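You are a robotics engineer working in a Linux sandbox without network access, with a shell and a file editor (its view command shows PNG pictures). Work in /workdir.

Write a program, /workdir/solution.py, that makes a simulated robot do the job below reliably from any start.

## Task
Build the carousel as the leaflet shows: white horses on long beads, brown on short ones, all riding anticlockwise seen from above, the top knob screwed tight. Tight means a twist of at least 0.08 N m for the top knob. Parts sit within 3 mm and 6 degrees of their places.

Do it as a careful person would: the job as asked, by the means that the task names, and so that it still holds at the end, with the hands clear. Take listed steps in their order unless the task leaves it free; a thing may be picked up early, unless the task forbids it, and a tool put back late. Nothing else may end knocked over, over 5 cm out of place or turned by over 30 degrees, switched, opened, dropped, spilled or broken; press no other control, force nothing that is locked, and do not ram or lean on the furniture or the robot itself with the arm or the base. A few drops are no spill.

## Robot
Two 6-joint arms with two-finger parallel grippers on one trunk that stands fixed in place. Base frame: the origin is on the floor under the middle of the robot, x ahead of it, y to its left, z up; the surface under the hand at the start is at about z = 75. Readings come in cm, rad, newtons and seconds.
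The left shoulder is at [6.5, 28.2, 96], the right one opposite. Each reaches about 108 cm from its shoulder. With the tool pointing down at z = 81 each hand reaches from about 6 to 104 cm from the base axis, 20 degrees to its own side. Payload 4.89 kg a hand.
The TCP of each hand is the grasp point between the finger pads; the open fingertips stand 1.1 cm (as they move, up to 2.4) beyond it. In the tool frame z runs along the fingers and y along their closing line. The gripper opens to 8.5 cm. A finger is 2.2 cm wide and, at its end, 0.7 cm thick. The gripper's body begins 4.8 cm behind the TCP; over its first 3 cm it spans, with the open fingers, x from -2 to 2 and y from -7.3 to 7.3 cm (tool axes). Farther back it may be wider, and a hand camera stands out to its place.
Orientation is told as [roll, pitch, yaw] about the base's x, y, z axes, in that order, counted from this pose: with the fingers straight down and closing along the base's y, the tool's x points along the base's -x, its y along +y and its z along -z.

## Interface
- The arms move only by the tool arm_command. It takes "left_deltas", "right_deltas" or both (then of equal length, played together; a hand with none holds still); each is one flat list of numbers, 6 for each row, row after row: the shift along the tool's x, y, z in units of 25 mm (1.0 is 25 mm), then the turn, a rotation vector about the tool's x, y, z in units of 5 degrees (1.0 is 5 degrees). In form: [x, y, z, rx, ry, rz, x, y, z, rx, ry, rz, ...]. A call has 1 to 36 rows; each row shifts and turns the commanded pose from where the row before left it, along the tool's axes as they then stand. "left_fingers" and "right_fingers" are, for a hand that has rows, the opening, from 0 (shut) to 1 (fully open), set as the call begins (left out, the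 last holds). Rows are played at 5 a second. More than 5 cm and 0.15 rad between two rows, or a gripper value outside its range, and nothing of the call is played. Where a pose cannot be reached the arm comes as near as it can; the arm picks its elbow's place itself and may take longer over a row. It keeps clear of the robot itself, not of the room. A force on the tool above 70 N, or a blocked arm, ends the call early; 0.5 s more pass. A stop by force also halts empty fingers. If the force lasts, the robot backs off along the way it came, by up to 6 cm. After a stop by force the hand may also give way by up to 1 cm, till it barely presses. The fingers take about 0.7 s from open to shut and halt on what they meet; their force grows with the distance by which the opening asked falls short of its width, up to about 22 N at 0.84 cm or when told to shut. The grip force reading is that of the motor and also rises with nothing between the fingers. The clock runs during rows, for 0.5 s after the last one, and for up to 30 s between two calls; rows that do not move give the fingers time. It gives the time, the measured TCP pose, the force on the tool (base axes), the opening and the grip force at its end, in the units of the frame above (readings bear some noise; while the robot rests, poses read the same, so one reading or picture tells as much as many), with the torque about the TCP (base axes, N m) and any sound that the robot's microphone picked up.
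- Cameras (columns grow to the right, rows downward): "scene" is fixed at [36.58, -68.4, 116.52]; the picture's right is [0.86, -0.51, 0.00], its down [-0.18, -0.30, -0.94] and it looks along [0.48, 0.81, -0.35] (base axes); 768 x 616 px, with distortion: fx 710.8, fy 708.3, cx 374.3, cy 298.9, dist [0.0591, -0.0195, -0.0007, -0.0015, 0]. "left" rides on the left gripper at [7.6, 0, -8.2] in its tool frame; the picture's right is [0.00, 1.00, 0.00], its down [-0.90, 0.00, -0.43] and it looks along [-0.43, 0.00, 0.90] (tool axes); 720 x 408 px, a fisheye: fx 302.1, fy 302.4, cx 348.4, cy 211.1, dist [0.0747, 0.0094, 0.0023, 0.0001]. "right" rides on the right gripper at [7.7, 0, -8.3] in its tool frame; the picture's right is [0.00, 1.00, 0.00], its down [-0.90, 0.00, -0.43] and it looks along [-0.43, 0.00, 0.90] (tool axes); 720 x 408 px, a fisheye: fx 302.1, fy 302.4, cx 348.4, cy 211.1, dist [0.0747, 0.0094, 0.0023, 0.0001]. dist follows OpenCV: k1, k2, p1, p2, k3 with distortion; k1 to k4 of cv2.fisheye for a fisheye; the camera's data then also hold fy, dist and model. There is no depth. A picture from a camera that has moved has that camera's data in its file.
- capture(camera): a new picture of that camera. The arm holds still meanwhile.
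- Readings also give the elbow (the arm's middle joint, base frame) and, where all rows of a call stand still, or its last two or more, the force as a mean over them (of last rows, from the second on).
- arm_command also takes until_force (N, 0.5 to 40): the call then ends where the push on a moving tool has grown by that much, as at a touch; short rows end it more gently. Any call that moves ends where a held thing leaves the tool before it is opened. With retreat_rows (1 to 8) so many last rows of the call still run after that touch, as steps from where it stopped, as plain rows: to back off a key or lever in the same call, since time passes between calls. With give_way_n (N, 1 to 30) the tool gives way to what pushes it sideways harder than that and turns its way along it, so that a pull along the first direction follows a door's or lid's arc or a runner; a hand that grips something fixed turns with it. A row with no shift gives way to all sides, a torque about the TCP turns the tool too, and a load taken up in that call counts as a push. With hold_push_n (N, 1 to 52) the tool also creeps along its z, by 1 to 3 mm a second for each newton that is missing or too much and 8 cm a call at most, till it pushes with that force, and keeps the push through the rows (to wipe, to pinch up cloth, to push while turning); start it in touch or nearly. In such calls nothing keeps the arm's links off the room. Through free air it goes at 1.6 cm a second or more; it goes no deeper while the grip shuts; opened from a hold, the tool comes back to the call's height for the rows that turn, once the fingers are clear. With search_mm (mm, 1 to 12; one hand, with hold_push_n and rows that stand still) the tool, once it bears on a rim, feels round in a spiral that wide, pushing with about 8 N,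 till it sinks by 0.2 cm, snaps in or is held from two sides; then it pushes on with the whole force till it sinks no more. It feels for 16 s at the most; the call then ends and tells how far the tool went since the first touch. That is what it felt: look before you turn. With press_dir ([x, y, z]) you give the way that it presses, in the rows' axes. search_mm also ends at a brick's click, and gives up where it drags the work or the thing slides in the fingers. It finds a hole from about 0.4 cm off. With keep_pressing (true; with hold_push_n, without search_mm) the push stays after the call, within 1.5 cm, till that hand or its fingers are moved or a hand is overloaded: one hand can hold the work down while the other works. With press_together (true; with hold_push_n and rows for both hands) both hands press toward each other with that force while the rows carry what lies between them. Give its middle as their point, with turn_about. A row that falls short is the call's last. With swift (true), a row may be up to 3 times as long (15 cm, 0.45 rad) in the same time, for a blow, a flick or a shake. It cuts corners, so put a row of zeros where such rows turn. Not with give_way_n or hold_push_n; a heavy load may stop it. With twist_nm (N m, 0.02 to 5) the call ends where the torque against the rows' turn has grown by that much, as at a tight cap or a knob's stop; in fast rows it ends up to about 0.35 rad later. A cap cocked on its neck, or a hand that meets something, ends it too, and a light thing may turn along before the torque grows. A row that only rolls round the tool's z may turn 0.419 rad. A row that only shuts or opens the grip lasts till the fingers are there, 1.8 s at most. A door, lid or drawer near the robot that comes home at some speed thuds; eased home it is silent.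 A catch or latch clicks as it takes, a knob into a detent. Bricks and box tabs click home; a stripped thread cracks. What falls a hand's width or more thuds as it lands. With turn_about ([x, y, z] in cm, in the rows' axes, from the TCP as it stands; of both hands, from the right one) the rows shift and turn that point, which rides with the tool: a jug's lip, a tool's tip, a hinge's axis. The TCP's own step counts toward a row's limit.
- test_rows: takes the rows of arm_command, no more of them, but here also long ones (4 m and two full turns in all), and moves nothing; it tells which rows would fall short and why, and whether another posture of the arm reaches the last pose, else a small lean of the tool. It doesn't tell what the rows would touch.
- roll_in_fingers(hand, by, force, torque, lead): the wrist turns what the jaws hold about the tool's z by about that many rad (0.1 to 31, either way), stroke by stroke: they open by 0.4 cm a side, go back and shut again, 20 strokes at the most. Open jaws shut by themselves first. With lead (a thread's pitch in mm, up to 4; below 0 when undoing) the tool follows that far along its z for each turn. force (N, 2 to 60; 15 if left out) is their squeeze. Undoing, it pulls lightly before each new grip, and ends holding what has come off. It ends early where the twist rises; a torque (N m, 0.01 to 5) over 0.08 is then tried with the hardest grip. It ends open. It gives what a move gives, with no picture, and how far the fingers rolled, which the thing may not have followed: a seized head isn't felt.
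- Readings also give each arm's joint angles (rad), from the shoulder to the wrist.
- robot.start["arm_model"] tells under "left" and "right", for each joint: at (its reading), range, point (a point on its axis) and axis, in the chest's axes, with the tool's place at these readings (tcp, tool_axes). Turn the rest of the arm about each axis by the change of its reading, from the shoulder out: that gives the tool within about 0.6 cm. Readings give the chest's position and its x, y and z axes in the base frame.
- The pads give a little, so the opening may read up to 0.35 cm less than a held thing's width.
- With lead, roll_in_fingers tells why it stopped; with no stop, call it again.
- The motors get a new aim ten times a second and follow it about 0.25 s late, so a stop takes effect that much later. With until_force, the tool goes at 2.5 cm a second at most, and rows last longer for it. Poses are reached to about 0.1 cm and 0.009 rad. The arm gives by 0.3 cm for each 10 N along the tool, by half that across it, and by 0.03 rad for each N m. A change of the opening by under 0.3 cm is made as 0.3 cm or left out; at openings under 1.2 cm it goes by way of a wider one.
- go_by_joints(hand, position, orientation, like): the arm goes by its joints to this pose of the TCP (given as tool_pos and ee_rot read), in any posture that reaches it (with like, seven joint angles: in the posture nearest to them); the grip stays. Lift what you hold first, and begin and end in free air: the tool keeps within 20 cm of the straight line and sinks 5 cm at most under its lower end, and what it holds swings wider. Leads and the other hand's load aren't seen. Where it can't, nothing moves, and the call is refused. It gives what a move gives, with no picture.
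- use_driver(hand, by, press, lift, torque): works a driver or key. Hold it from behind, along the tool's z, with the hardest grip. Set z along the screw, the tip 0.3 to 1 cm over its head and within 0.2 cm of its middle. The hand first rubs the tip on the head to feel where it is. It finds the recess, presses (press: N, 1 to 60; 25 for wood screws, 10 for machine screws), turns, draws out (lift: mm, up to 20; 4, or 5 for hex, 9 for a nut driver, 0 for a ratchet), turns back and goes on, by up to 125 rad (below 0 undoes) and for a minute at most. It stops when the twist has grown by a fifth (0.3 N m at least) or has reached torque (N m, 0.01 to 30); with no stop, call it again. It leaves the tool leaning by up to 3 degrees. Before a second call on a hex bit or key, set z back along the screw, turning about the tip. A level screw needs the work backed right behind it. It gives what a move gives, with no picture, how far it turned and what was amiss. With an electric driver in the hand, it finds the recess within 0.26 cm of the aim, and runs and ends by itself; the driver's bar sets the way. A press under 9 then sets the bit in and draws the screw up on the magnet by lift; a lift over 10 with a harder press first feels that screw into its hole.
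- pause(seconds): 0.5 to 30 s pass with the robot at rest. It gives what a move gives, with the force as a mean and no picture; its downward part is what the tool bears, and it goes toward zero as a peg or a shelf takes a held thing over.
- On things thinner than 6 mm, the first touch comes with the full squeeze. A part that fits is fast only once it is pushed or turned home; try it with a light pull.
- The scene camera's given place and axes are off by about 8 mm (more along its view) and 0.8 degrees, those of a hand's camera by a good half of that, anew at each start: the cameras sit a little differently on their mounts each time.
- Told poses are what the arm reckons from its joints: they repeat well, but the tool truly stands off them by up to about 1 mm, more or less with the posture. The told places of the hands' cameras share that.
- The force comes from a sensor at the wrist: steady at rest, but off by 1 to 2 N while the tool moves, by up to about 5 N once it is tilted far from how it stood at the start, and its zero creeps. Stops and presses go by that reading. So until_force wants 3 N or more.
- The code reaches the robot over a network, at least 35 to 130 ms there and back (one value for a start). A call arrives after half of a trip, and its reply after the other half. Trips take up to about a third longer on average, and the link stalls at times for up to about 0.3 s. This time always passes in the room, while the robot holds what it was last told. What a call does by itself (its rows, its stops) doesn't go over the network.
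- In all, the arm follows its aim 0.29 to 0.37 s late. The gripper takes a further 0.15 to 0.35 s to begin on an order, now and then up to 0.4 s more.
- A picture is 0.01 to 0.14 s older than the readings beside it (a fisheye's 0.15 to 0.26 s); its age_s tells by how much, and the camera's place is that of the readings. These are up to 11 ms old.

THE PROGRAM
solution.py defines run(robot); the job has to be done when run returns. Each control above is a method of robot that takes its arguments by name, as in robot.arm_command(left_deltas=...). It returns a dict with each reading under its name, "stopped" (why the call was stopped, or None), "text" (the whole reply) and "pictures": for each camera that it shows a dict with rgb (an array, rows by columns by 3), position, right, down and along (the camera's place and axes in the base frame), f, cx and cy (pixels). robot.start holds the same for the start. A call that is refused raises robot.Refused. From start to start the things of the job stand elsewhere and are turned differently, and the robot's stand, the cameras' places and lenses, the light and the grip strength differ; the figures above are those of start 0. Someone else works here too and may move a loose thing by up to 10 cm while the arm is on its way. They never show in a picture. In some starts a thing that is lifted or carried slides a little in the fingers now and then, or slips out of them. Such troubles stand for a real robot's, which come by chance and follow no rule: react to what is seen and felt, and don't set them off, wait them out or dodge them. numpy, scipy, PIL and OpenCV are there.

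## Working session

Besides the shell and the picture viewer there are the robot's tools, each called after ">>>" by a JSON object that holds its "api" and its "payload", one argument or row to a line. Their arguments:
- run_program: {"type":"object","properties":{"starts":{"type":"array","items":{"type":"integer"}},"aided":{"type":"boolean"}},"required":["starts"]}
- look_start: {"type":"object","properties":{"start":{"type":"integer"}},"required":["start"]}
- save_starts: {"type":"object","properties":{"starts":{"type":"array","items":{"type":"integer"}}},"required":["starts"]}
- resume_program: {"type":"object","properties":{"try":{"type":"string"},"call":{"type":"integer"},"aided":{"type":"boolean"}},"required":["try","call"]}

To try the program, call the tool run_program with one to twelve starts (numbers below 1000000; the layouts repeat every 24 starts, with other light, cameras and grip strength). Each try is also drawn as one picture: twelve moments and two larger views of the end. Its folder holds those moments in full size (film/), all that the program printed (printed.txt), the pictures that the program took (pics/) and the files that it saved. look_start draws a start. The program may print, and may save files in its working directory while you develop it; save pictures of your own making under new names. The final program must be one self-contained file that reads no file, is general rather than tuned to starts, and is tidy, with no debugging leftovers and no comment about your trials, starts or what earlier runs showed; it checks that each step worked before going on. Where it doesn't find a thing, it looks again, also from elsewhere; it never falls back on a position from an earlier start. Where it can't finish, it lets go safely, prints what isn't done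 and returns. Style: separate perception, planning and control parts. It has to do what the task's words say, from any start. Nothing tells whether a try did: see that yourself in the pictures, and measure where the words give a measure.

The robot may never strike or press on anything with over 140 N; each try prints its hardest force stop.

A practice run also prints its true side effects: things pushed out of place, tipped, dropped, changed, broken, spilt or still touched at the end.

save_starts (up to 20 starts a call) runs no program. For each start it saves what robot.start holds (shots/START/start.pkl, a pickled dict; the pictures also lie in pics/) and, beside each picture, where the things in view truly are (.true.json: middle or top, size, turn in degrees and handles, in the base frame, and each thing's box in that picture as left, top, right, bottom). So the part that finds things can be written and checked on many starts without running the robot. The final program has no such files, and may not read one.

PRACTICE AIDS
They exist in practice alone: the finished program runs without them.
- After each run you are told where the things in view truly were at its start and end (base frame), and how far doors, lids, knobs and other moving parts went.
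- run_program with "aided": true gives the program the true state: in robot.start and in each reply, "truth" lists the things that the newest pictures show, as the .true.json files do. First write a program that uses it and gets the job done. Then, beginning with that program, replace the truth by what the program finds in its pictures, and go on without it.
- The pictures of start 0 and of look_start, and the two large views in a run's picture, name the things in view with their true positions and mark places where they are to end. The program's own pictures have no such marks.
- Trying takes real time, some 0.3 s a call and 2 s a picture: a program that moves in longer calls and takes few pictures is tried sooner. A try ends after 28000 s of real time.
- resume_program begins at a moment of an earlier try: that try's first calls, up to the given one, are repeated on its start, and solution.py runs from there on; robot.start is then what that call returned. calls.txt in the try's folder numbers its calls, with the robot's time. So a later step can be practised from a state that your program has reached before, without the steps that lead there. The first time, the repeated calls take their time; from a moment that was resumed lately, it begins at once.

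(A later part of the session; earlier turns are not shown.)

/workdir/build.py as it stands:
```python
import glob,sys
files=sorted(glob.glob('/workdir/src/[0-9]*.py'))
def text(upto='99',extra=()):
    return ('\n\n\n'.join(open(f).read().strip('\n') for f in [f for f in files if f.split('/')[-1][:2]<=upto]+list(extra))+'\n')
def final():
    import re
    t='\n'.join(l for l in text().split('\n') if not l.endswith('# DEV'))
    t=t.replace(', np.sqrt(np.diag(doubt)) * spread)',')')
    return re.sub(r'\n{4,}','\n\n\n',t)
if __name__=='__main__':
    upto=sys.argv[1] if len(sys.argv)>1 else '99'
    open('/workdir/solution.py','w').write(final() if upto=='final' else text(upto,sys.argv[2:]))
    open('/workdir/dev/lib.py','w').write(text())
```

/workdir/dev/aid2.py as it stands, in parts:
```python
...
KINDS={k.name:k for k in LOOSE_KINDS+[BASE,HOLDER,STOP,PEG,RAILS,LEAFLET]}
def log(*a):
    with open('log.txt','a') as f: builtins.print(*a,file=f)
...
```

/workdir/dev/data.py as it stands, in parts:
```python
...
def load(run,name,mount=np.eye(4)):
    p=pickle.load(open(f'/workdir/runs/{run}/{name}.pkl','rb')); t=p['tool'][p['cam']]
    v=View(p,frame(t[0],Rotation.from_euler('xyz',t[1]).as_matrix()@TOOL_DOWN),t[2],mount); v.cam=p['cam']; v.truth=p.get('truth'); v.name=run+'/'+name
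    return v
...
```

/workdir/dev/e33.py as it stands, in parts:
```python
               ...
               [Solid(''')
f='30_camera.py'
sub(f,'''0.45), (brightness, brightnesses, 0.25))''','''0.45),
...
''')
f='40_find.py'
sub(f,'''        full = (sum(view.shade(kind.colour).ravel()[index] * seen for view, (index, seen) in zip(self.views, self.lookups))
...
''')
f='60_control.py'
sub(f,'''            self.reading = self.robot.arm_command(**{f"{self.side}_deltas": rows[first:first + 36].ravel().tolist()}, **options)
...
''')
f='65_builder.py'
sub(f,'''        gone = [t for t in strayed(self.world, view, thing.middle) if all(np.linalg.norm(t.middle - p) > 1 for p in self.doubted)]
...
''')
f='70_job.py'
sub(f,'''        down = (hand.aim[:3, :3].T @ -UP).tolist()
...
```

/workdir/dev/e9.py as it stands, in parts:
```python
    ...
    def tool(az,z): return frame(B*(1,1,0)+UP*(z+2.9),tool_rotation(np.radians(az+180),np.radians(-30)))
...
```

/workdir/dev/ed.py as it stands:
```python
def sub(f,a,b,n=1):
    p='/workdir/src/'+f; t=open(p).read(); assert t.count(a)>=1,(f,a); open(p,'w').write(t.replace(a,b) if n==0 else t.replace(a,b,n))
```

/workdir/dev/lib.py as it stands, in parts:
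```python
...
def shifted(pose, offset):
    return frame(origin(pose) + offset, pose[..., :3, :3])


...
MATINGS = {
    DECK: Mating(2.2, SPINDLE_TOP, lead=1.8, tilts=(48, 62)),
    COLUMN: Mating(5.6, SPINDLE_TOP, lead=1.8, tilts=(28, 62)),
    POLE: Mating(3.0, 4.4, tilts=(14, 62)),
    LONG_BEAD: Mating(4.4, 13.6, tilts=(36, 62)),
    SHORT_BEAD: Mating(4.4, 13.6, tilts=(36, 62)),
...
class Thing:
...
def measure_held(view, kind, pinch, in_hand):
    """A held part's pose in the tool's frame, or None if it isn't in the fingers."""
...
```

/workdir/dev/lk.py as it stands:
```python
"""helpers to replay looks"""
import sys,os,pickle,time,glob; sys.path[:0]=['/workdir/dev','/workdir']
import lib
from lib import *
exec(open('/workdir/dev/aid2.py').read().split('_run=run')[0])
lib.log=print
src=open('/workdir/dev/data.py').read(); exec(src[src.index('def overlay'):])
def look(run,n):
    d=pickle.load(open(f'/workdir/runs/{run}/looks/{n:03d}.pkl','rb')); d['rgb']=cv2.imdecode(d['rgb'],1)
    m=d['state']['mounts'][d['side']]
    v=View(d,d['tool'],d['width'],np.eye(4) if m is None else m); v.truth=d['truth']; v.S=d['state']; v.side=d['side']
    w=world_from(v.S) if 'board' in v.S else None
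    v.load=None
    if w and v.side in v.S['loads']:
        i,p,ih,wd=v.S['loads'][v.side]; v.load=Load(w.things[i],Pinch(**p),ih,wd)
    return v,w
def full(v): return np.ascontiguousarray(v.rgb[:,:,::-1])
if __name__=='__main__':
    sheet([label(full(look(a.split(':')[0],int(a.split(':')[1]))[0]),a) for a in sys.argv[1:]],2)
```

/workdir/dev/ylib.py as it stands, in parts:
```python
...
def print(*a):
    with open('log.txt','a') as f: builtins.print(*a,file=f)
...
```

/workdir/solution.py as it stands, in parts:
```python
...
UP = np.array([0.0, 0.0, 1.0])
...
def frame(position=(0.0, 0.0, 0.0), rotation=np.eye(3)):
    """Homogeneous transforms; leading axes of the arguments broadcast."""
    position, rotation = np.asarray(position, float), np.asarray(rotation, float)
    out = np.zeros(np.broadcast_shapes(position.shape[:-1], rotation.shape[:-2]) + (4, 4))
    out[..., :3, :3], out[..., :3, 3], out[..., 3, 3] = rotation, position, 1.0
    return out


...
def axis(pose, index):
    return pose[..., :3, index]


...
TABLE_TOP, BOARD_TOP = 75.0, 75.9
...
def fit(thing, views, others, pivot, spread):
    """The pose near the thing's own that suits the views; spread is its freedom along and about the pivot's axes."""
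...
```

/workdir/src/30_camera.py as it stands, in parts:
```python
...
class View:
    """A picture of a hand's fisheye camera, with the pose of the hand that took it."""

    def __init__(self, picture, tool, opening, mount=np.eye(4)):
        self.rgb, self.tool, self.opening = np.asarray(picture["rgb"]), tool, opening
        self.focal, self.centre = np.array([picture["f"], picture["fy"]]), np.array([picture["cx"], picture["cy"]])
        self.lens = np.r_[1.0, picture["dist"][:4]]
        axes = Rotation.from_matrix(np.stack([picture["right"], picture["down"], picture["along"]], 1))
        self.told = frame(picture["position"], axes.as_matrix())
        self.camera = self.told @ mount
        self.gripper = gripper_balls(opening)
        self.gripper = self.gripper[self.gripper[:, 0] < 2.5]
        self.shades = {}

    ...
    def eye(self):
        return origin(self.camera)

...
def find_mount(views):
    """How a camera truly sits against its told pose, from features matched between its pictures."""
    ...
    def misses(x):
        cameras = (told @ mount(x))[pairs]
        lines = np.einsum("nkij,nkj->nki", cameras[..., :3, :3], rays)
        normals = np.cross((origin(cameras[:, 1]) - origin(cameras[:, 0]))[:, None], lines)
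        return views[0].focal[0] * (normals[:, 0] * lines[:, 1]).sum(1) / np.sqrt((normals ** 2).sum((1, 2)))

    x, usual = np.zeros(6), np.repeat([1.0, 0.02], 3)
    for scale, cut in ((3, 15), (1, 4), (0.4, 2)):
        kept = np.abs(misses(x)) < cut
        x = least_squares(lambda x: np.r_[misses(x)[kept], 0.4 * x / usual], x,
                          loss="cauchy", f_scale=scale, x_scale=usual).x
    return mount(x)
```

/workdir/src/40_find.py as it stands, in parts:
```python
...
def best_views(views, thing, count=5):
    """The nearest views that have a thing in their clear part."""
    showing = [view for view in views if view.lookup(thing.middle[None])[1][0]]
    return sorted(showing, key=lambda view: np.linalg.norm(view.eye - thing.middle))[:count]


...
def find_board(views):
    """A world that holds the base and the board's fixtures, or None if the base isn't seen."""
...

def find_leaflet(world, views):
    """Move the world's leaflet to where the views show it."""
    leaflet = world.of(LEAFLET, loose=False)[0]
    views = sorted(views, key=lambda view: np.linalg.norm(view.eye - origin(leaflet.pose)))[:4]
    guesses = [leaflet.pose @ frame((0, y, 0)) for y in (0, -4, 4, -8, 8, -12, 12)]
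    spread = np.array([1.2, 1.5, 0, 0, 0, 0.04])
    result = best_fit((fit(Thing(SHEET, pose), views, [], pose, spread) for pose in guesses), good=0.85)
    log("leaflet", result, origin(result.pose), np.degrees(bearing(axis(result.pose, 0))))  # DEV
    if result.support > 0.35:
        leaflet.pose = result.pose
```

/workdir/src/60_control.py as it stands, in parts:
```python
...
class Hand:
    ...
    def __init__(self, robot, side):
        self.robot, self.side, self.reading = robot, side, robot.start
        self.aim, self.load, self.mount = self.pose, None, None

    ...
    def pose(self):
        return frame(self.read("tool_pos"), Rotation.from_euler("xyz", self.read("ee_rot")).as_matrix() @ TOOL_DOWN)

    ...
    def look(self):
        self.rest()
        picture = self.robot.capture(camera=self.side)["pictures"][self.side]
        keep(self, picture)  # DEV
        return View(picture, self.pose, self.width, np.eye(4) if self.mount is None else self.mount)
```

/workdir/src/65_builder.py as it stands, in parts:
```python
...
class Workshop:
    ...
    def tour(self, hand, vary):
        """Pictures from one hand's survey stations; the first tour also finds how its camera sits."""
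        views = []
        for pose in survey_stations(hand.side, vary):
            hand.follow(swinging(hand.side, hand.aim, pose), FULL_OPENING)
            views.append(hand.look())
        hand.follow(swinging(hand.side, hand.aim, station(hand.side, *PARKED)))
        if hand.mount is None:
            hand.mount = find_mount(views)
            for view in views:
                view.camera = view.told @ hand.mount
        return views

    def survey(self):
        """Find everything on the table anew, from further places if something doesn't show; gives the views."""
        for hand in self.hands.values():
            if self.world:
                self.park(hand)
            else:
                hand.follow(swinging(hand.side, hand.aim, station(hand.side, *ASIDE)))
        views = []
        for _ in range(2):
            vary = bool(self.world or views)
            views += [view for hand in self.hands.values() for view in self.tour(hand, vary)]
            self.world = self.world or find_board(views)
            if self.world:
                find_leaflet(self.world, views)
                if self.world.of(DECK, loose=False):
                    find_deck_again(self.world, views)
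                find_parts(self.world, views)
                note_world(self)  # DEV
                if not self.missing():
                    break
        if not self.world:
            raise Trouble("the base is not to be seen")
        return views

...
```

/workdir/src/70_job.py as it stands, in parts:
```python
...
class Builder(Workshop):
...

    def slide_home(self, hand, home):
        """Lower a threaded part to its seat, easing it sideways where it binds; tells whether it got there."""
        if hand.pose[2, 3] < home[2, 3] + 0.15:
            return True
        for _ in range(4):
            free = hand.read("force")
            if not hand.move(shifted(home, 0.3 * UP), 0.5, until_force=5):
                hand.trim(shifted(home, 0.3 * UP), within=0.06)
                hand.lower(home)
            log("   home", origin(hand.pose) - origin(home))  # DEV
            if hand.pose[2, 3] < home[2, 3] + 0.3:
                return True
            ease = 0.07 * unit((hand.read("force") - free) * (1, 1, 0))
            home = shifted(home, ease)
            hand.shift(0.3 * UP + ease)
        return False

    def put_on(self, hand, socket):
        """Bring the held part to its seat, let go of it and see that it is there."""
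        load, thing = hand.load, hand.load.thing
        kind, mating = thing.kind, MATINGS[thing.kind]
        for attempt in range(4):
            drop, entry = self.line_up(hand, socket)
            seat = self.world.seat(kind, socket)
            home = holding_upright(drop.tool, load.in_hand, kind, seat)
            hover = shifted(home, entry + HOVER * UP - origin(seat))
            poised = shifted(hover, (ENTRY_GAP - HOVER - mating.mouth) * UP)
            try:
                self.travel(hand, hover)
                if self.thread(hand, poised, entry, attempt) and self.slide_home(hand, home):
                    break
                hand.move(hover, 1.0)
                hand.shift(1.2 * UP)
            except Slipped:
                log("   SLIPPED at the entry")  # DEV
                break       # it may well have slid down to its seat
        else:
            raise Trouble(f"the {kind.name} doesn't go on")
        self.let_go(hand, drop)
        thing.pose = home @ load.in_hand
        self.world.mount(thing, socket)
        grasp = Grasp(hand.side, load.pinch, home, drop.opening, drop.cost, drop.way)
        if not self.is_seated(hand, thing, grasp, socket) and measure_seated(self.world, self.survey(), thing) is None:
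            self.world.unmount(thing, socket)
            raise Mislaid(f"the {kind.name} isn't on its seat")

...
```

View /workdir/v/a.png

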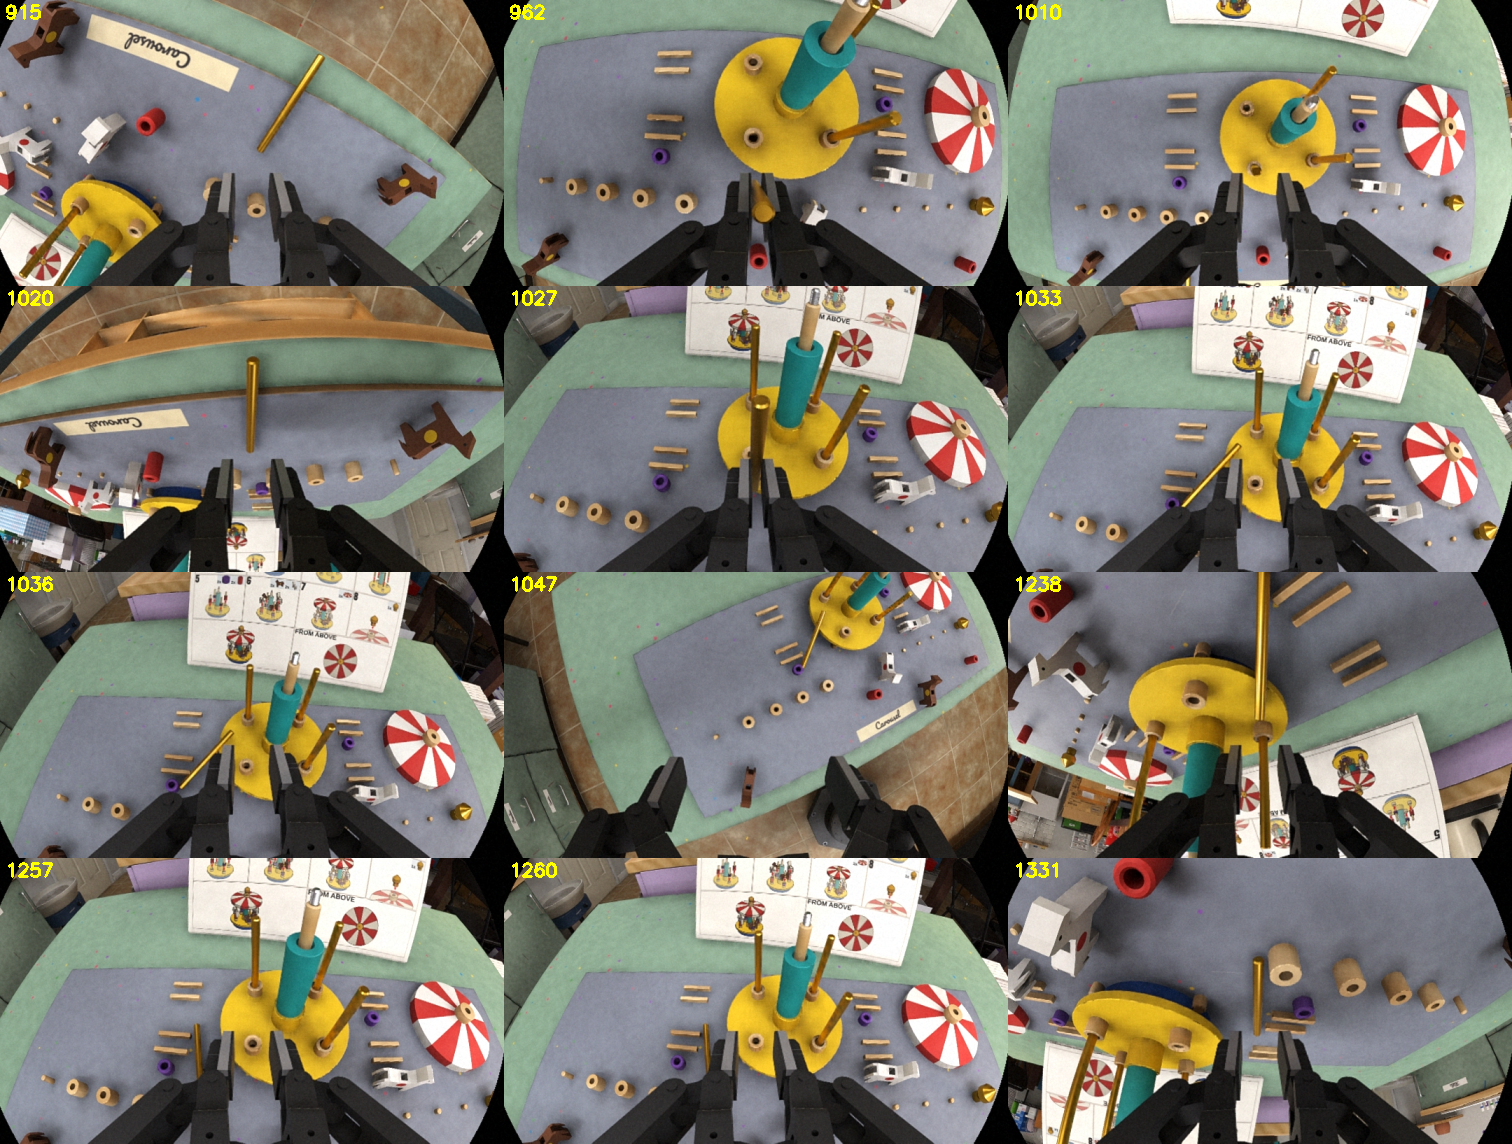

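```bash
cd /workdir; cp solution.py /workdir/dev/final_024.py; cp -r src src_old7; cd dev; PYTHONPATH=. python - <<'E'
from ed import sub
sub('40_find.py','''def find_leaflet(world, views):''','''def depth_error(base, views):
    """How far along its line of sight a camera has to be moved for the base to show at its known height."""
    views = best_views(views, base, 8)
    result = fit(base, views, [], base.pose, np.array([0.4, 0.4, 0.4, 0, 0, 0]))
    if result.support < 0.5:
        return 0.0
    return (BOARD_TOP - result.pose[2, 3]) / np.mean([axis(view.camera, 2)[2] for view in views])


def find_leaflet(world, views):''')
sub('60_control.py','''self.aim, self.load, self.mount = self.pose, None, None''','''self.aim, self.load, self.mount = self.pose, None, np.eye(4)''')
sub('60_control.py','''        return View(picture, self.pose, self.width, np.eye(4) if self.mount is None else self.mount)''','''        return View(picture, self.pose, self.width, self.mount)

    def remount(self, mount, views):
        """Take the camera to sit differently on the hand, in these views too."""
        self.mount = mount
        for view in views:
            view.camera = view.told @ mount''')
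sub('30_camera.py','''def __init__(self, picture, tool, opening, mount=np.eye(4)):''','''def __init__(self, picture, tool, opening, mount):''')
sub('65_builder.py','''        """Pictures from one hand's survey stations; the first tour also finds how its camera sits."""''','''        """Pictures from one hand's survey stations."""''')
sub('65_builder.py','''        if hand.mount is None:
            hand.mount = find_mount(views)
            for view in views:
                view.camera = view.told @ hand.mount
        return views
''','''        return views

    def calibrate(self, tours):
        """From each hand's views, find how its camera sits; gives a world that holds the board, or None."""
        for hand, views in tours.items():
            hand.remount(find_mount(views), views)
        world = find_board(sum(tours.values(), []))
        if world is None:
            return None
        for hand, views in tours.items():
            hand.remount(hand.mount @ frame(depth_error(world.base, views) * UP), views)
        return find_board(sum(tours.values(), []))
''')
sub('65_builder.py','''            views += [view for hand in self.hands.values() for view in self.tour(hand, vary)]
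            self.world = self.world or find_board(views)
''','''            tours = {hand: self.tour(hand, vary) for hand in self.hands.values()}
            views = sum(tours.values(), views if self.world else [])
            self.world = self.world or self.calibrate(tours)
''')
sub('70_job.py','''    def slide_home(self, hand, home):
        """Lower a threaded part to its seat, easing it sideways where it binds; tells whether it got there."""''','''    def slide_home(self, hand, home, within):
        """Lower a threaded part to its seat, easing it sideways where it binds; tells whether it got near enough."""''')
sub('70_job.py','''            if hand.pose[2, 3] < home[2, 3] + 0.3:
                return True
            ease''','''            if hand.pose[2, 3] < home[2, 3] + within:
                return True
            ease''')
sub('70_job.py','''self.slide_home(hand, home):''','''self.slide_home(hand, home, 0.3 + 0.15 * attempt):''')
E
cd ..; python build.py 99 dev/aid2.py; sed -n '/def survey/,/return views/p' src/65_builder.py; grep -h -B0 "^   home\|^FETCH" runs/02[0-3]_*/log.txt runs/01[58]_*/log.txt | awk '/^FETCH/{k=$2; if($2=="long"||$2=="short"||$2=="white"||$2=="brown")k=$3; next}{gsub(/[\[\]]/,""); v=$NF; n[k]++; if(v>0.15)a[k]++; if(v>0.25)b[k]++; if(v>0.3){c[k]++; s[k]=s[k]" "v}}END{for(k in n)print k,n[k],a[k]+0,b[k]+0,c[k]+0,s[k]}'
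```

```text
    def survey(self):
        """Find everything on the table anew, from further places if something doesn't show; gives the views."""
        for hand in self.hands.values():
            if self.world:
                self.park(hand)
            else:
                hand.follow(swinging(hand.side, hand.aim, station(hand.side, *ASIDE)))
        views = []
        for _ in range(2):
            vary = bool(self.world or views)
            tours = {hand: self.tour(hand, vary) for hand in self.hands.values()}
            views = sum(tours.values(), views if self.world else [])
            self.world = self.world or self.calibrate(tours)
            if self.world:
                find_leaflet(self.world, views)
                if self.world.of(DECK, loose=False):
                    find_deck_again(self.world, views)
                find_parts(self.world, views)
                note_world(self)  # DEV
                if not self.missing():
                    break
        if not self.world:
            raise Trouble("the base is not to be seen")
        return views
horse 453 1 0 0 
column 135 27 16 16  5.27 5.25 5.24 5.25 6.27 6.26 6.22 6.18 5.05 4.97 4.99 4.98 4.93 4.93 4.93 4.89
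pole 413 2 1 1  0.68
bead 434 8 8 8  7.02 5.8 5.19 4.98 6.26 5.15 4.59 4.01
deck 122 6 6 6  0.63 0.8 2.26 2.53 1.81 0.76
knob 56 2 0 0 
canopy 95 22 6 4  0.48 0.47 0.46 0.44
```

```bash
cd /workdir; awk '/^FETCH canopy/{p=1} p' runs/022_start116/log.txt | head -62 | cut -c1-170
```

```text
FETCH canopy [ 86.47 -23.04  78.1 ] right (24, 30) w 2.8 open 4.3 cost 0.5 [-1.06 -0.47  4.35]
      .623 l t 1260.8 n 45 [ 53.    38.95 107.99] e [ 0.   -0.05 -0.01] F [-0.3  0.   0.5] -0.02 w 2.38   
      .624 r t 1264.6 n 15 [ 84.89 -23.93  85.97] e [ 0.15 -0.12  0.02] F [-1.2  0.6 -0.6] -0.08 w 4.33 right_fin  
   LOOK 102 call 626 cpu 82 
   examine canopy [sup 0.77 n 128] [-0.05 -0.02  0.07]
   near knob [sup 0.00 n 0]
      .627 r t 1266.7 n 1 [ 84.73 -23.83  86.1 ] e [ 0.03 -0.01  0.08] F [-0.6  0.4 -0.2] -0.04 w 4.33   
      .628 r t 1269.5 n 10 [ 85.8  -23.4   81.66] e [ 0.04 -0.05 -0.01] F [-0.8  0.4  0.3] -0.05 w 4.33 until_for  
      .629 r t 1271.0 n 1 [ 85.8  -23.4   81.65] e [ 0.03 -0.04 -0.02] F [-0.9  0.2  0.1] -0.07 w 2.69 right_fin  
      .630 r t 1272.3 n 3 [ 85.77 -23.38  84.18] e [-0.01 -0.01 -0.09] F [-0.6  1.2 -0.9] -0.12 w 2.69   
LINE UP canopy None (47, 30) cost 0.7 open 4.1 [-0.79 -0.85  4.35] 8
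      .631 r t 1274.6 n 8 [ 75.88  -5.4  100.79] e [ 0.01 -0.03  0.03] F [ 0.2  0.4 -0.8] -0.02 w 2.69   
   LOOK 103 call 633 cpu 83 
   held canopy [sup 0.76 n 126] [0.04 0.   0.11] [-0.04  0.25 -0.01]
   spindle [sup 0.51 n 57] [84.88  4.54 94.1 ]
      .634 r t 1278.7 n 10 [ 84.37   4.09 100.22] e [ 0.03  0.09 -0.02] F [-0.1  0.4  0.3] -0.01 w 2.69   
      .635 r t 1280.0 n 3 [84.33  3.93 98.73] e [-0.01 -0.07  0.04] F [0.4 0.5 0.1] 0.01 w 2.69   
      .636 r t 1280.9 n 1 [84.28  4.01 98.63] e [-0.06 -0.03 -0.03] F [-0.2  0.6  0.2] -0.02 w 2.69   
      .637 r t 1281.8 n 1 [84.35  3.94 98.69] e [-0.04 -0.08 -0.03] F [-0.6  0.6 -0.4] -0.06 w 2.69   
      .638 r t 1282.7 n 1 [84.31  4.01 98.7 ] e [-0.06 -0.04 -0.01] F [-0.3  0.8 -0.3] -0.03 w 2.69   
      .639 r t 1286.2 n 18 [84.3   3.95 97.43] e [-0.06 -0.1   0.77] F [-0.1  0.5 -0.7] -0.08 w 2.69 until_for stopped in row 14 (right hand): the force on the tool chang
   peck [0. 0. 0.] depth 1.01 [-0.04 -0.05 -1.01]
      .640 r t 1287.1 n 1 [84.3   4.   98.65] e [ 0.    0.05 -0.04] F [ 0.   1.  -0.5] -0.05 w 2.69   
      .641 r t 1288.0 n 1 [84.45  4.12 98.75] e [0.01 0.02 0.06] F [-0.1  0.6 -0.6] -0.04 w 2.69   
      .642 r t 1288.9 n 1 [84.48  4.13 98.64] e [ 0.05  0.06 -0.  ] F [-0.4  1.   0.2] -0.06 w 2.69   
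      .643 r t 1289.8 n 1 [84.4   4.04 98.73] e [0.01 0.   0.04] F [-0.2  1.1 -0.2] -0.07 w 2.69   
      .644 r t 1290.7 n 1 [84.49  4.12 98.72] e [0.06 0.04 0.06] F [0.  0.5 0. ] -0.02 w 2.69   
      .645 r t 1293.9 n 18 [84.41  4.08 97.57] e [-0.03 -0.01  0.95] F [-0.1  0.1  0.2] 0.0 w 2.69 until_for stopped in row 13 (right hand): the force on the tool changed
   peck [0.1 0.1 0. ] depth 0.87 [ 0.07  0.09 -0.87]
      .646 r t 1294.8 n 1 [84.42  4.1  98.67] e [ 0.01  0.02 -0.02] F [-0.3  0.8  0. ] -0.06 w 2.69   
      .647 r t 1295.7 n 1 [84.21  3.92 98.69] e [-0.04  0.03 -0.  ] F [-0.5  0.9 -0.4] -0.06 w 2.69   
      .648 r t 1296.6 n 1 [84.35  3.91 98.67] e [ 0.06  0.03 -0.03] F [-0.3  1.3 -0.3] -0.08 w 2.69   
      .649 r t 1297.5 n 1 [84.21  3.91 98.75] e [0.01 0.02 0.03] F [ 0.3  1.1 -0.8] -0.04 w 2.69   
      .650 r t 1298.4 n 1 [84.28  3.83 98.64] e [ 0.02 -0.06 -0.03] F [-0.2  0.2 -0.5] -0.01 w 2.69   
      .651 r t 1302.7 n 18 [84.31  3.87 96.62] e [ 0.05 -0.01  0.  ] F [-0.6  0.9 -0.1] -0.06 w 2.69 until_for  
   peck [-0.1 -0.1 -0. ] depth 1.83 [-0.05 -0.14 -1.83]
      .652 r t 1304.5 n 5 [84.31  3.96 94.74] e [-0.03 -0.04  0.2 ] F [0.2 0.5 3.8] -0.01 w 2.69 until_for  
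      .653 r t 1305.3 n 1 [84.36  3.99 94.74] e [-0.01 -0.03  0.35] F [-1.5 -1.   6.7] -0.01 w 2.69   
      .654 r t 1306.3 n 1 [84.31  3.97 94.74] e [-0.04 -0.05  0.5 ] F [-0.4  0.2 10.4] -0.03 w 2.69   
      .655 r t 1307.2 n 1 [84.34  3.99 94.73] e [-0.04 -0.05  0.61] F [-1.9 -0.8 12.7] -0.01 w 2.69   
      .656 r t 1308.5 n 3 [84.34  3.98 94.72] e [-0.   -0.02  0.68] F [-1.8 -0.6 16.7] -0.05 w 2.69 until_for  
   home [-0.   -0.02  0.48]
      .657 r t 1309.4 n 1 [84.32  3.97 94.72] e [0.02 0.03 0.27] F [-0.1  0.5 12. ] -0.03 w 2.69   
      .658 r t 1310.3 n 1 [84.33  3.97 94.72] e [0.03 0.03 0.18] F [ 0.   0.6 12. ] -0.03 w 2.69 until_for  
      .659 r t 1311.2 n 1 [84.3   3.95 94.71] e [0.03 0.03 0.32] F [ 2.   1.9 13.3] -0.03 w 2.69   
      .660 r t 1312.1 n 1 [84.3   3.96 94.71] e [0.02 0.05 0.44] F [ 0.3  0.7 16.6] -0.04 w 2.69   
      .661 r t 1313.0 n 1 [84.3   3.95 94.71] e [0.02 0.05 0.54] F [-0.4  0.9 19.3] -0.06 w 2.69   
      .662 r t 1314.3 n 3 [84.29  3.95 94.71] e [-0.01  0.01  0.67] F [ 0.6  1.6 22.6] -0.04 w 2.69 until_for  
   home [-0.01  0.01  0.47]
      .663 r t 1315.2 n 1 [84.33  3.98 94.71] e [-0.01 -0.02  0.26] F [-0.7  0.4 17.7] -0.07 w 2.69   
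      .664 r t 1316.1 n 1 [84.34  3.98 94.71] e [ 0.   -0.02  0.17] F [-0.6  0.1 16.4] -0.03 w 2.69 until_for  
      .665 r t 1317.0 n 1 [84.34  3.98 94.71] e [ 0.01 -0.04  0.31] F [-0.8  0.1 19.6] -0.03 w 2.69   
      .666 r t 1317.9 n 1 [84.34  3.98 94.71] e [ 0.01 -0.05  0.43] F [-1.2  0.  22.5] -0.04 w 2.69   
      .667 r t 1318.8 n 1 [84.33  4.   94.71] e [ 0.   -0.04  0.53] F [-0.1 -0.8 23.2] -0.06 w 2.69   
      .668 r t 1320.2 n 3 [84.36  3.99 94.7 ] e [ 0.02 -0.01  0.66] F [-1.6  0.  26.4] -0.05 w 2.69 until_for  
   home [ 0.02 -0.01  0.46]
      .669 r t 1321.1 n 1 [84.32  3.99 94.7 ] e [0.04 0.02 0.25] F [ 1.3  0.3 24. ] -0.04 w 2.69   
      .670 r t 1322.0 n 1 [84.31  3.98 94.7 ] e [0.04 0.01 0.16] F [ 1.1  2.  22.2] -0.06 w 2.69 until_for  
      .671 r t 1322.9 n 1 [84.3   3.98 94.7 ] e [0.06 0.02 0.29] F [ 2.4  0.9 23.8] -0.05 w 2.69   
      .672 r t 1323.8 n 1 [84.29  3.98 94.7 ] e [0.07 0.02 0.4 ] F [ 2.5  0.8 26.9] -0.07 w 2.69   
      .673 r t 1324.7 n 1 [84.29  3.97 94.7 ] e [0.07 0.02 0.5 ] F [ 2.2  0.7 28.4] -0.07 w 2.69   
      .674 r t 1326.0 n 3 [84.28  3.99 94.68] e [0.01 0.02 0.64] F [ 1.9  0.1 32.8] -0.03 w 2.69 until_for  
```

```bash
cd /workdir; awk '/^FETCH canopy/{p=1} p' runs/022_start116/log.txt | sed -n 62,100p | cut -c1-150; grep -n "^   home\|^FETCH\|seated" runs/022_start116/log.txt | cut -c1-90 | sed -n 1,16p; for r in runs/02[0-3]_* runs/01[58]_*; do awk '/^FETCH canopy/{p=1} /^FETCH knob/{p=0} p&&/^   home/{gsub(/[\[\]]/,""); printf "%s ",$NF}' $r/log.txt; echo -n "| "; done
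```

```text
      .674 r t 1326.0 n 3 [84.28  3.99 94.68] e [0.01 0.02 0.64] F [ 1.9  0.1 32.8] -0.03 w 2.69 until_for  
   home [0.01 0.02 0.44]
      .675 r t 1326.9 n 1 [84.3   3.97 94.68] e [-0.04  0.02  0.23] F [ 0.9  1.2 28.4] -0.02 w 2.69   
      .676 r t 1328.8 n 6 [84.37  4.01 98.72] e [ 0.03  0.01 -1.52] F [ 0.2  0.5 -0.2] -0.01 w 2.69   
      .677 r t 1329.7 n 1 [84.38  4.01 98.7 ] e [ 0.01  0.   -0.02] F [-0.1  0.4 -0.1] -0.03 w 2.69 right_fin  
LINE UP canopy None (47, 30) cost 0.9 open 4.1 [-0.8  -0.86  4.34] 8
      .678 r t 1332.7 n 11 [ 75.86  -5.12 100.63] e [ 0.01 -0.   -0.01] F [-0.2  0.4  0. ] -0.02 w 2.69   
   LOOK 104 call 680 cpu 83 
   held canopy [sup 0.78 n 128] [-0.09  0.01 -0.27] [ 0.09  0.2  -0.02]
   spindle [sup 0.70 n 54] [84.82  4.53 94.1 ]
      .681 r t 1336.8 n 10 [ 84.36   4.11 100.47] e [ 0.01  0.09 -0.04] F [ 0.   0.8 -0.1] -0.02 w 2.69   
      .682 r t 1338.1 n 3 [84.34  4.   98.94] e [-0.01 -0.02 -0.02] F [-0.2  0.6 -0.2] -0.03 w 2.69   
      .683 r t 1342.4 n 18 [84.3   3.97 96.9 ] e [-0.05 -0.04 -0.01] F [-0.1  0.8  0.3] -0.05 w 2.69 until_for  
   peck [-0.  0.  0.] depth 1.82 [-0.07 -0.05 -1.82]
      .684 r t 1344.1 n 5 [84.33  3.97 94.83] e [-0.02 -0.05  0.02] F [0.2 0.5 0. ] 0.0 w 2.69 until_for  
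      .685 r t 1346.0 n 6 [84.35  3.96 94.7 ] e [-0.   -0.06  0.39] F [0.3 0.6 0.8] 0.0 w 2.69 until_for stopped in row 6 (right hand): the force on t
   home [-0.   -0.06  0.19]
      .686 r t 1347.3 n 1 [84.35  3.96 94.7 ] e [0. 0. 0.] F [-0.2  0.6  0.7] -0.03 w 4.1 right_fin  
      .687 r t 1348.8 n 4 [83.56  3.17 99.04] e [ 0.01  0.07 -0.  ] F [0.  0.5 0. ] -0.03 w 4.1   
   LOOK 105 call 689 cpu 83 
   seated canopy [sup 0.84 n 108] [-0.01 -0.04  0.19] [-0.17  0.17 -0.  ]
WORLD call 689 [84.82  4.53 75.9 ] knob [ 73.9 -26.6  77.8]
FETCH knob [ 73.91 -26.57  77.81] right (-180, 30) w 2.8 open 4.3 cost 0.3 [ 1.16 -0.    4.35]
      .690 r t 1356.0 n 25 [ 75.92 -26.53  83.52] e [0.13 0.04 0.01] F [ 1.  -1.5  1.6] -0.12 w 4.41 right_fin  
   LOOK 106 call 692 cpu 84 
   examine knob [sup 0.86 n 50] [ 0.06  0.11 -0.01]
      .693 r t 1358.1 n 1 [ 75.85 -26.47  83.43] e [ 0.   -0.01 -0.06] F [ 0.6 -1.8  1.4] -0.13 w 4.41   
      .694 r t 1360.6 n 9 [ 74.76 -26.45  79.08] e [ 0.08  0.01 -0.07] F [ 1.  -1.7  1.7] -0.13 w 4.41 until_for  
      .695 r t 1361.5 n 1 [ 74.77 -26.47  79.19] e [ 0.14 -0.   -0.  ] F [ 0.6 -1.3  1.4] -0.11 w 4.41   
      .696 r t 1362.4 n 1 [ 74.61 -26.45  79.19] e [0.05 0.01 0.04] F [ 0.4 -1.5  1.7] -0.12 w 4.41   
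      .697 r t 1364.6 n 1 [ 74.61 -26.46  79.14] e [ 0.04 -0.   -0.01] F [ 1.  -1.5  1.1] -0.11 w 2.77 right_fin  
      .698 r t 1365.9 n 3 [ 74.64 -26.46  81.71] e [ 0.06 -0.   -0.04] F [ 1.2 -1.7  1. ] -0.14 w 2.77   
LINE UP knob None (47, 30) cost 0.3 open 4.2 [-0.79 -0.85  4.35] 8
      .699 r t 1371.6 n 25 [80.77  0.24 98.4 ] e [-0.06 -0.01  0.06] F [-0.2  0.1  0.4] -0.01 w 2.77   
   LOOK 107 call 701 cpu 84 
   held knob [sup 0.77 n 66] [ 0.32  0.01 -0.04] [ 0.16 -1.22  0.  ]
   spindle [sup 0.83 n 126] [84.81  4.5  94.2 ]
      .702 r t 1374.3 n 3 [84.53  4.21 98.12] e [-0.02  0.01  0.04] F [-0.1  0.7 -0.2] -0.02 w 2.77   
      .703 r t 1375.2 n 1 [84.55  4.21 97.71] e [ 0.    0.01 -0.02] F [-0.2  0.7  0. ] -0.02 w 2.77   
44:FETCH white horse [96.46  6.32 77.8 ] left (-142, -7) w 2.6 open 4.0 cost 1.3 [-1.15  1
62:FETCH brown horse [98.11 16.91 75.75] left (159, -17) w 5.1 open 6.5 cost 2.2 [-0.62  0
80:FETCH short bead [96.77 -5.61 75.89] right (-9, 45) w 1.8 open 3.3 cost 0.8 [-1.7   0.2
100:FETCH deck [89.38 33.77 77.6 ] left (-24, 50) w 3.2 open 4.7 cost 0.5 [-1.74  0.77  4.
123:   home [-0.01  0.07 -0.11]
128:   seated deck [sup 0.81 n 228] [ 0.   -0.01 -0.1 ] [-0.21  0.07 -0.03]
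130:FETCH column [65.79 20.67 80.11] left (156, 30) w 2.7 open 4.2 cost 0.2 [ 1.06 -0.47  
154:   home [-0.06 -0.07  0.16]
158:   seated column [sup 0.94 n 38] [-0.05 -0.05  0.14] [ 0.15 -0.2  -0.  ]
160:FETCH pole [73.99 29.31 81.2 ] left (-156, 30) w 0.8 open 2.3 cost 0.2 [1.06 0.47 4.35
181:   home [ 0.   -0.01 -0.08]
186:   seated pole [sup 0.67 n 14] [ 0.   -0.01 -0.04] [-0.04 -0.17  0.  ]
197:FETCH pole [73.99 24.32 81.2 ] left (-168, 30) w 0.8 open 2.3 cost 0.2 [1.14 0.24 4.35
224:   home [ 0.01 -0.02 -0.06]
229:   seated pole [sup 0.75 n 14] [ 0.01 -0.02 -0.06] [ 0.03 -0.04  0.  ]
241:FETCH pole [73.96 19.31 81.2 ] left (-24, 30) w 0.8 open 2.3 cost 0.2 [-1.06  0.47  4.
| 0.18 | 0.25 | | | 0.23 | 0.22 | 0.16 | 0.15 | 0.18 | 0.1 | 0.17 | 0.22 | 0.07 | | 0.09 | | 0.48 0.47 0.46 0.44 0.19 | 0.18 | 0.27 | 0.16 | 0.13 | | | | | | 0.22 | 0.12 | 0.27 | 0.24 | -0.03 | 0.21 | 0.07 | 0.15 | 0.09 | 0.19 | 0.2 | | 
```

```bash
cd /workdir/dev; cat > cm4.py <<'E'
from lk import *
import re
lib.log=lambda *a:None
R=sum((pickle.load(open(f'/tmp/cm3_{i}.pkl','rb')) for i in(0,1)),[]); M={(r[0],r[1]):r[3] for r in R}
def cases(run):
    """(what, kind name, look number)"""
    out=[]; n=None; first=False; last=None
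    for l in open(f'/workdir/runs/{run}/log.txt'):
        if l.startswith('FETCH'): first=True
        m=re.match(r'\s+LOOK (\d+)',l)
        if m: n=int(m[1])
        m=re.match(r'\s+held (.*?) \[sup',l)
        if m and first: out.append(('held',m[1],n)); first=False
        if l.startswith('   home'): last='home'
        m=re.match(r'\s+seated (.*?) \[sup',l)
        if m and last=='home': out.append(('seated',m[1],n)); last=None
    return out
def measure(run,what,name,n,mounts):
    v,w=look(run,n); k=KINDS[name]; o=[]
    if (run,v.side) not in M: return None
    for i in mounts:
        v.camera=v.told@M[run,v.side][i]
        if what=='held':
            t=Thing(k,v.tool@v.load.in_hand); ih=measure_held(v,k,v.load.pinch,v.load.in_hand)
            if not t.upright or ih is None: return None
            o.append((v.tool@ih)[2,3]-t.pose[2,3])
        else:
            t=w.carousel[-1]; turn=.1 if k.period else 0
            t.pose=shifted(t.pose,UP*(75.9+MATINGS[k].seat-t.pose[2,3]))
            o.append(fit(t,[v],w.things,frame(t.middle),np.array([.15,.15,.12,.02,.02,turn])).pose[2,3]-t.pose[2,3])
    return v.side,o
if __name__=='__main__':
    O={}; only=sys.argv[2].split(',') if len(sys.argv)>2 else None
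    for run in sorted({r[0] for r in R})[int(sys.argv[1])::2]:
        for what,name,n in cases(run):
            if only and name not in only: continue
            r=measure(run,what,name,n,(0,1))
            if r: O.setdefault((name.split()[-1],what,r[0]),[]).append(r[1])
    pickle.dump(O,open(f'/tmp/cm4_{sys.argv[1]}.pkl','wb'))
E
cat > cm5.py <<'E'
import pickle,numpy as np
np.set_printoptions(precision=2,suppress=True)
O={}
for i in(0,1):
    for k,v in pickle.load(open(f'/tmp/cm4_{i}.pkl','rb')).items(): O.setdefault(k,[]).extend(v)
for k in sorted(O):
    A=np.array(O[k]); print('%-28s'%' '.join(k),'%3d'%len(A),'median old/new',np.median(A,0),'p5',np.percentile(A,5,0),'p95',np.percentile(A,95,0))
E
(OMP_NUM_THREADS=1 timeout 570 python cm4.py 0 & OMP_NUM_THREADS=1 timeout 570 python cm4.py 1; wait); python cm5.py; grep -h -A8 "^FETCH column" ../runs/022_start96/log.txt | tail -3 | cut -c1-140
```

```text
bead held left                42 median old/new [-0.17 -0.06] p5 [-0.27 -0.15] p95 [-0.06  0.05]
bead held right               88 median old/new [-0.03 -0.07] p5 [-0.15 -0.16] p95 [0.11 0.07]
bead seated left              36 median old/new [-0.03 -0.  ] p5 [-0.07 -0.04] p95 [-0.    0.04]
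bead seated right             83 median old/new [ 0.01 -0.01] p5 [-0.05 -0.06] p95 [0.04 0.03]
canopy held right             27 median old/new [0.09 0.04] p5 [-0.01 -0.05] p95 [0.16 0.12]
canopy seated right           25 median old/new [0.17 0.11] p5 [0.04 0.07] p95 [0.26 0.17]
column held left              34 median old/new [0.1  0.27] p5 [-0.02  0.06] p95 [0.18 0.36]
column seated left            33 median old/new [0.14 0.26] p5 [0.07 0.21] p95 [0.21 0.35]
deck held left                34 median old/new [-0.12  0.02] p5 [-0.2  -0.05] p95 [-0.02  0.09]
deck held right                1 median old/new [0.18 0.12] p5 [0.18 0.12] p95 [0.18 0.12]
deck seated left              33 median old/new [-0.16 -0.01] p5 [-0.25 -0.08] p95 [-0.06  0.07]
deck seated right              1 median old/new [ 0.05 -0.01] p5 [ 0.05 -0.01] p95 [ 0.05 -0.01]
horse held left               87 median old/new [-0.05  0.09] p5 [-0.14 -0.01] p95 [0.1 0.4]
horse held right              95 median old/new [0.13 0.07] p5 [-0.11 -0.05] p95 [0.25 0.23]
horse seated left             60 median old/new [-0.09  0.03] p5 [-0.17 -0.04] p95 [0.04 0.14]
horse seated right            59 median old/new [0.11 0.06] p5 [-0.05 -0.03] p95 [0.22 0.14]
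knob held left                 3 median old/new [-0.33 -0.16] p5 [-0.36 -0.19] p95 [0.32 0.53]
knob held right               27 median old/new [-0.09 -0.14] p5 [-0.29 -0.27] p95 [0.1  0.03]
knob seated right              6 median old/new [-0.15 -0.2 ] p5 [-0.17 -0.22] p95 [-0.09 -0.15]
pole held left               121 median old/new [-0.12 -0.01] p5 [-0.24 -0.09] p95 [0.05 0.07]
pole held right               13 median old/new [ 0.01 -0.04] p5 [-0.06 -0.12] p95 [0.06 0.03]
pole seated left             120 median old/new [-0.03 -0.02] p5 [-0.09 -0.06] p95 [0.02 0.02]
pole seated right             13 median old/new [-0.01 -0.02] p5 [-0.03 -0.04] p95 [0.03 0.04]
   near brown horse [sup 0.38 n 5]
      .65 l t 132.3 n 1 [68.37 22.98 88.4 ] e [0.02 0.   0.08] F [ 1.5 -1.5 -0.7] -0.05 w 4.21   
      .66 l t 134.9 n 10 [67.21 23.26 84.  ] e [0.   0.04 0.03] F [ 1.6 -1.6 -0.8] -0.05 w 4.21 until_for  
```

```bash
cd /workdir/dev; grep -h -A14 "^FETCH column" ../runs/022_start96/log.txt ../runs/022_start97/log.txt | grep -o "w 2\.[0-9]*" | sort | uniq -c; for r in 1.38 1.4; do sed -i "s/tube(\"teal\", 0.58, [0-9.]*, 0, 8.4)/tube(\"teal\", 0.58, $r, 0, 8.4)/" ../src/20_kit.py; (cd ..; python build.py 99 dev/aid2.py); (OMP_NUM_THREADS=1 python cm4.py 0 column & OMP_NUM_THREADS=1 python cm4.py 1 column; wait); echo $r; python cm5.py; done
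```

```text
      3 w 2.6
      2 w 2.7
      4 w 2.75
1.38
column held left              34 median old/new [-0.09  0.08] p5 [-0.18 -0.05] p95 [-0.02  0.14]
column seated left            33 median old/new [-0.09  0.03] p5 [-0.17 -0.02] p95 [-0.03  0.1 ]
1.4
column held left              34 median old/new [-0.22 -0.06] p5 [-0.31 -0.13] p95 [-0.13  0.05]
column seated left            33 median old/new [-0.25 -0.13] p5 [-0.33 -0.18] p95 [-0.19 -0.05]
```

```bash
cd /workdir/dev; sed -i "s/tube(\"teal\", 0.58, [0-9.]*, 0, 8.4)/tube(\"teal\", 0.58, 1.385, 0, 8.4)/" ../src/20_kit.py; grep -n "^COLUMN" -A1 ../src/20_kit.py; cd ..; for r in runs/02[0-3]_* runs/01[58]_*; do awk -v r=${r#runs/} '/^FETCH knob/{p=1} p&&/^   held/{h=$0; sub(/.*n [0-9]+\] /,"",h); sub(/\].*/,"]",h); s=s" H"h} p&&/^   peck/{match($0,/depth [-0-9.]+/); s=s" d"substr($0,RSTART+6,RLENGTH-6)} p&&/^   home/{gsub(/[\[\]]/,""); s=s" h"$NF} p&&/seated knob/{s=s" S"$4} END{if(s)print r,s}' $r/log.txt; done | sed 's/  */ /g' | cut -c1-170
```

```text
153:COLUMN = Kind("column", [tube("teal", 0.58, 1.385, 0, 8.4)], [Pinch((0, 0, 4.2), 2.7), Pinch((0, 0, 6.8), 2.7)],
154-              reversible=True)
020_start75 H[-0.03 -0.07 0.04] d0.36 S0.80
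020_start76 H[ 0.03 0.11 -0.06] d0.27 h0.22 S0.82
020_start81 H[-0.06 0.01 0.16] d0.40 S0.78
020_start82 H[ 0.06 -0.01 -0.06] d0.27 S0.74
020_start84 H[ 0.13 0.12 -0.08] d0.37 S0.71
020_start87 H[ 0.09 0.06 -0.09] d0.50 S0.80
020_start88 H[ 0.12 -0. -0.12] d0.21 h-0.09 S0.81
020_start90 H[-0.09 -0. -0.13] d0.36 S0.80
020_start95 H[-0.01 -0.09 0.06] d0.43 S0.86
021_start82 H[ 0.05 -0. -0.04] d0.28 S0.74
022_start101 H[-0.07 0.08 -0.16] d0.43 S0.74
022_start103 H[ 0.16 0.05 -0.25] d0.39 S0.56
022_start116 H[ 0.32 0.01 -0.04] d0.32 S0.74
022_start96 H[ 0.12 0.03 -0.12] d0.25 h0.12 S0.71
022_start97 H[-0.02 0.03 -0.02] d0.41 S0.81
023_start198 H[ 0.04 0.04 -0.1 ] d-0.26 d-0.27 d-0.24 d-0.25 d-0.27 H[ 0.11 -0. -0.76] H[ 0.03 -0.04 -0.07] H[-0.03 0. -0.01] d-0.35 d0.48 S0.09 S0.07 S0.04 H[-0.01 0.06 
023_start200 H[-0.03 -0.02 -0.13] d0.38 S0.76
023_start202 H[ 0.14 -0.04 -0.04] d0.35 S0.73
023_start205 H[-0.07 -0.11 -0.04] d0.30 S0.81
015_start49 H[-0.02 -0.05 0.01] d0.38 h0.02 S0.79
015_start55 H[ 0.27 -0.08 -0.34] d0.25 h-0.11 S0.80
015_start68 H[0.09 0.15 0.02] d0.46 h-0.03 S0.80
015_start70 H[-0.1 -0.03 -0.05] d0.23 h0.18 S0.73
018_start50 H[-0.02 0.05 -0.31] d0.48 S0.73
018_start59 H[-0.14 0.02 -0.09] d0.31 S0.77
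018_start61 H[-0.06 -0.12 -0.18] d0.34 S0.80
018_start62 H[-0.11 0.02 -0.14] d0.32 S0.74
018_start65 H[ 0.06 0.03 -0.11] d0.48 S0.75
018_start67 H[-0.07 0.06 0.11] d0.39 S0.77
018_start69 H[-0.05 0.07 0.04] H[0.05 0.05 0.07] H[ 0.1 -0.2 -0.1] d0.32 S0.76
```

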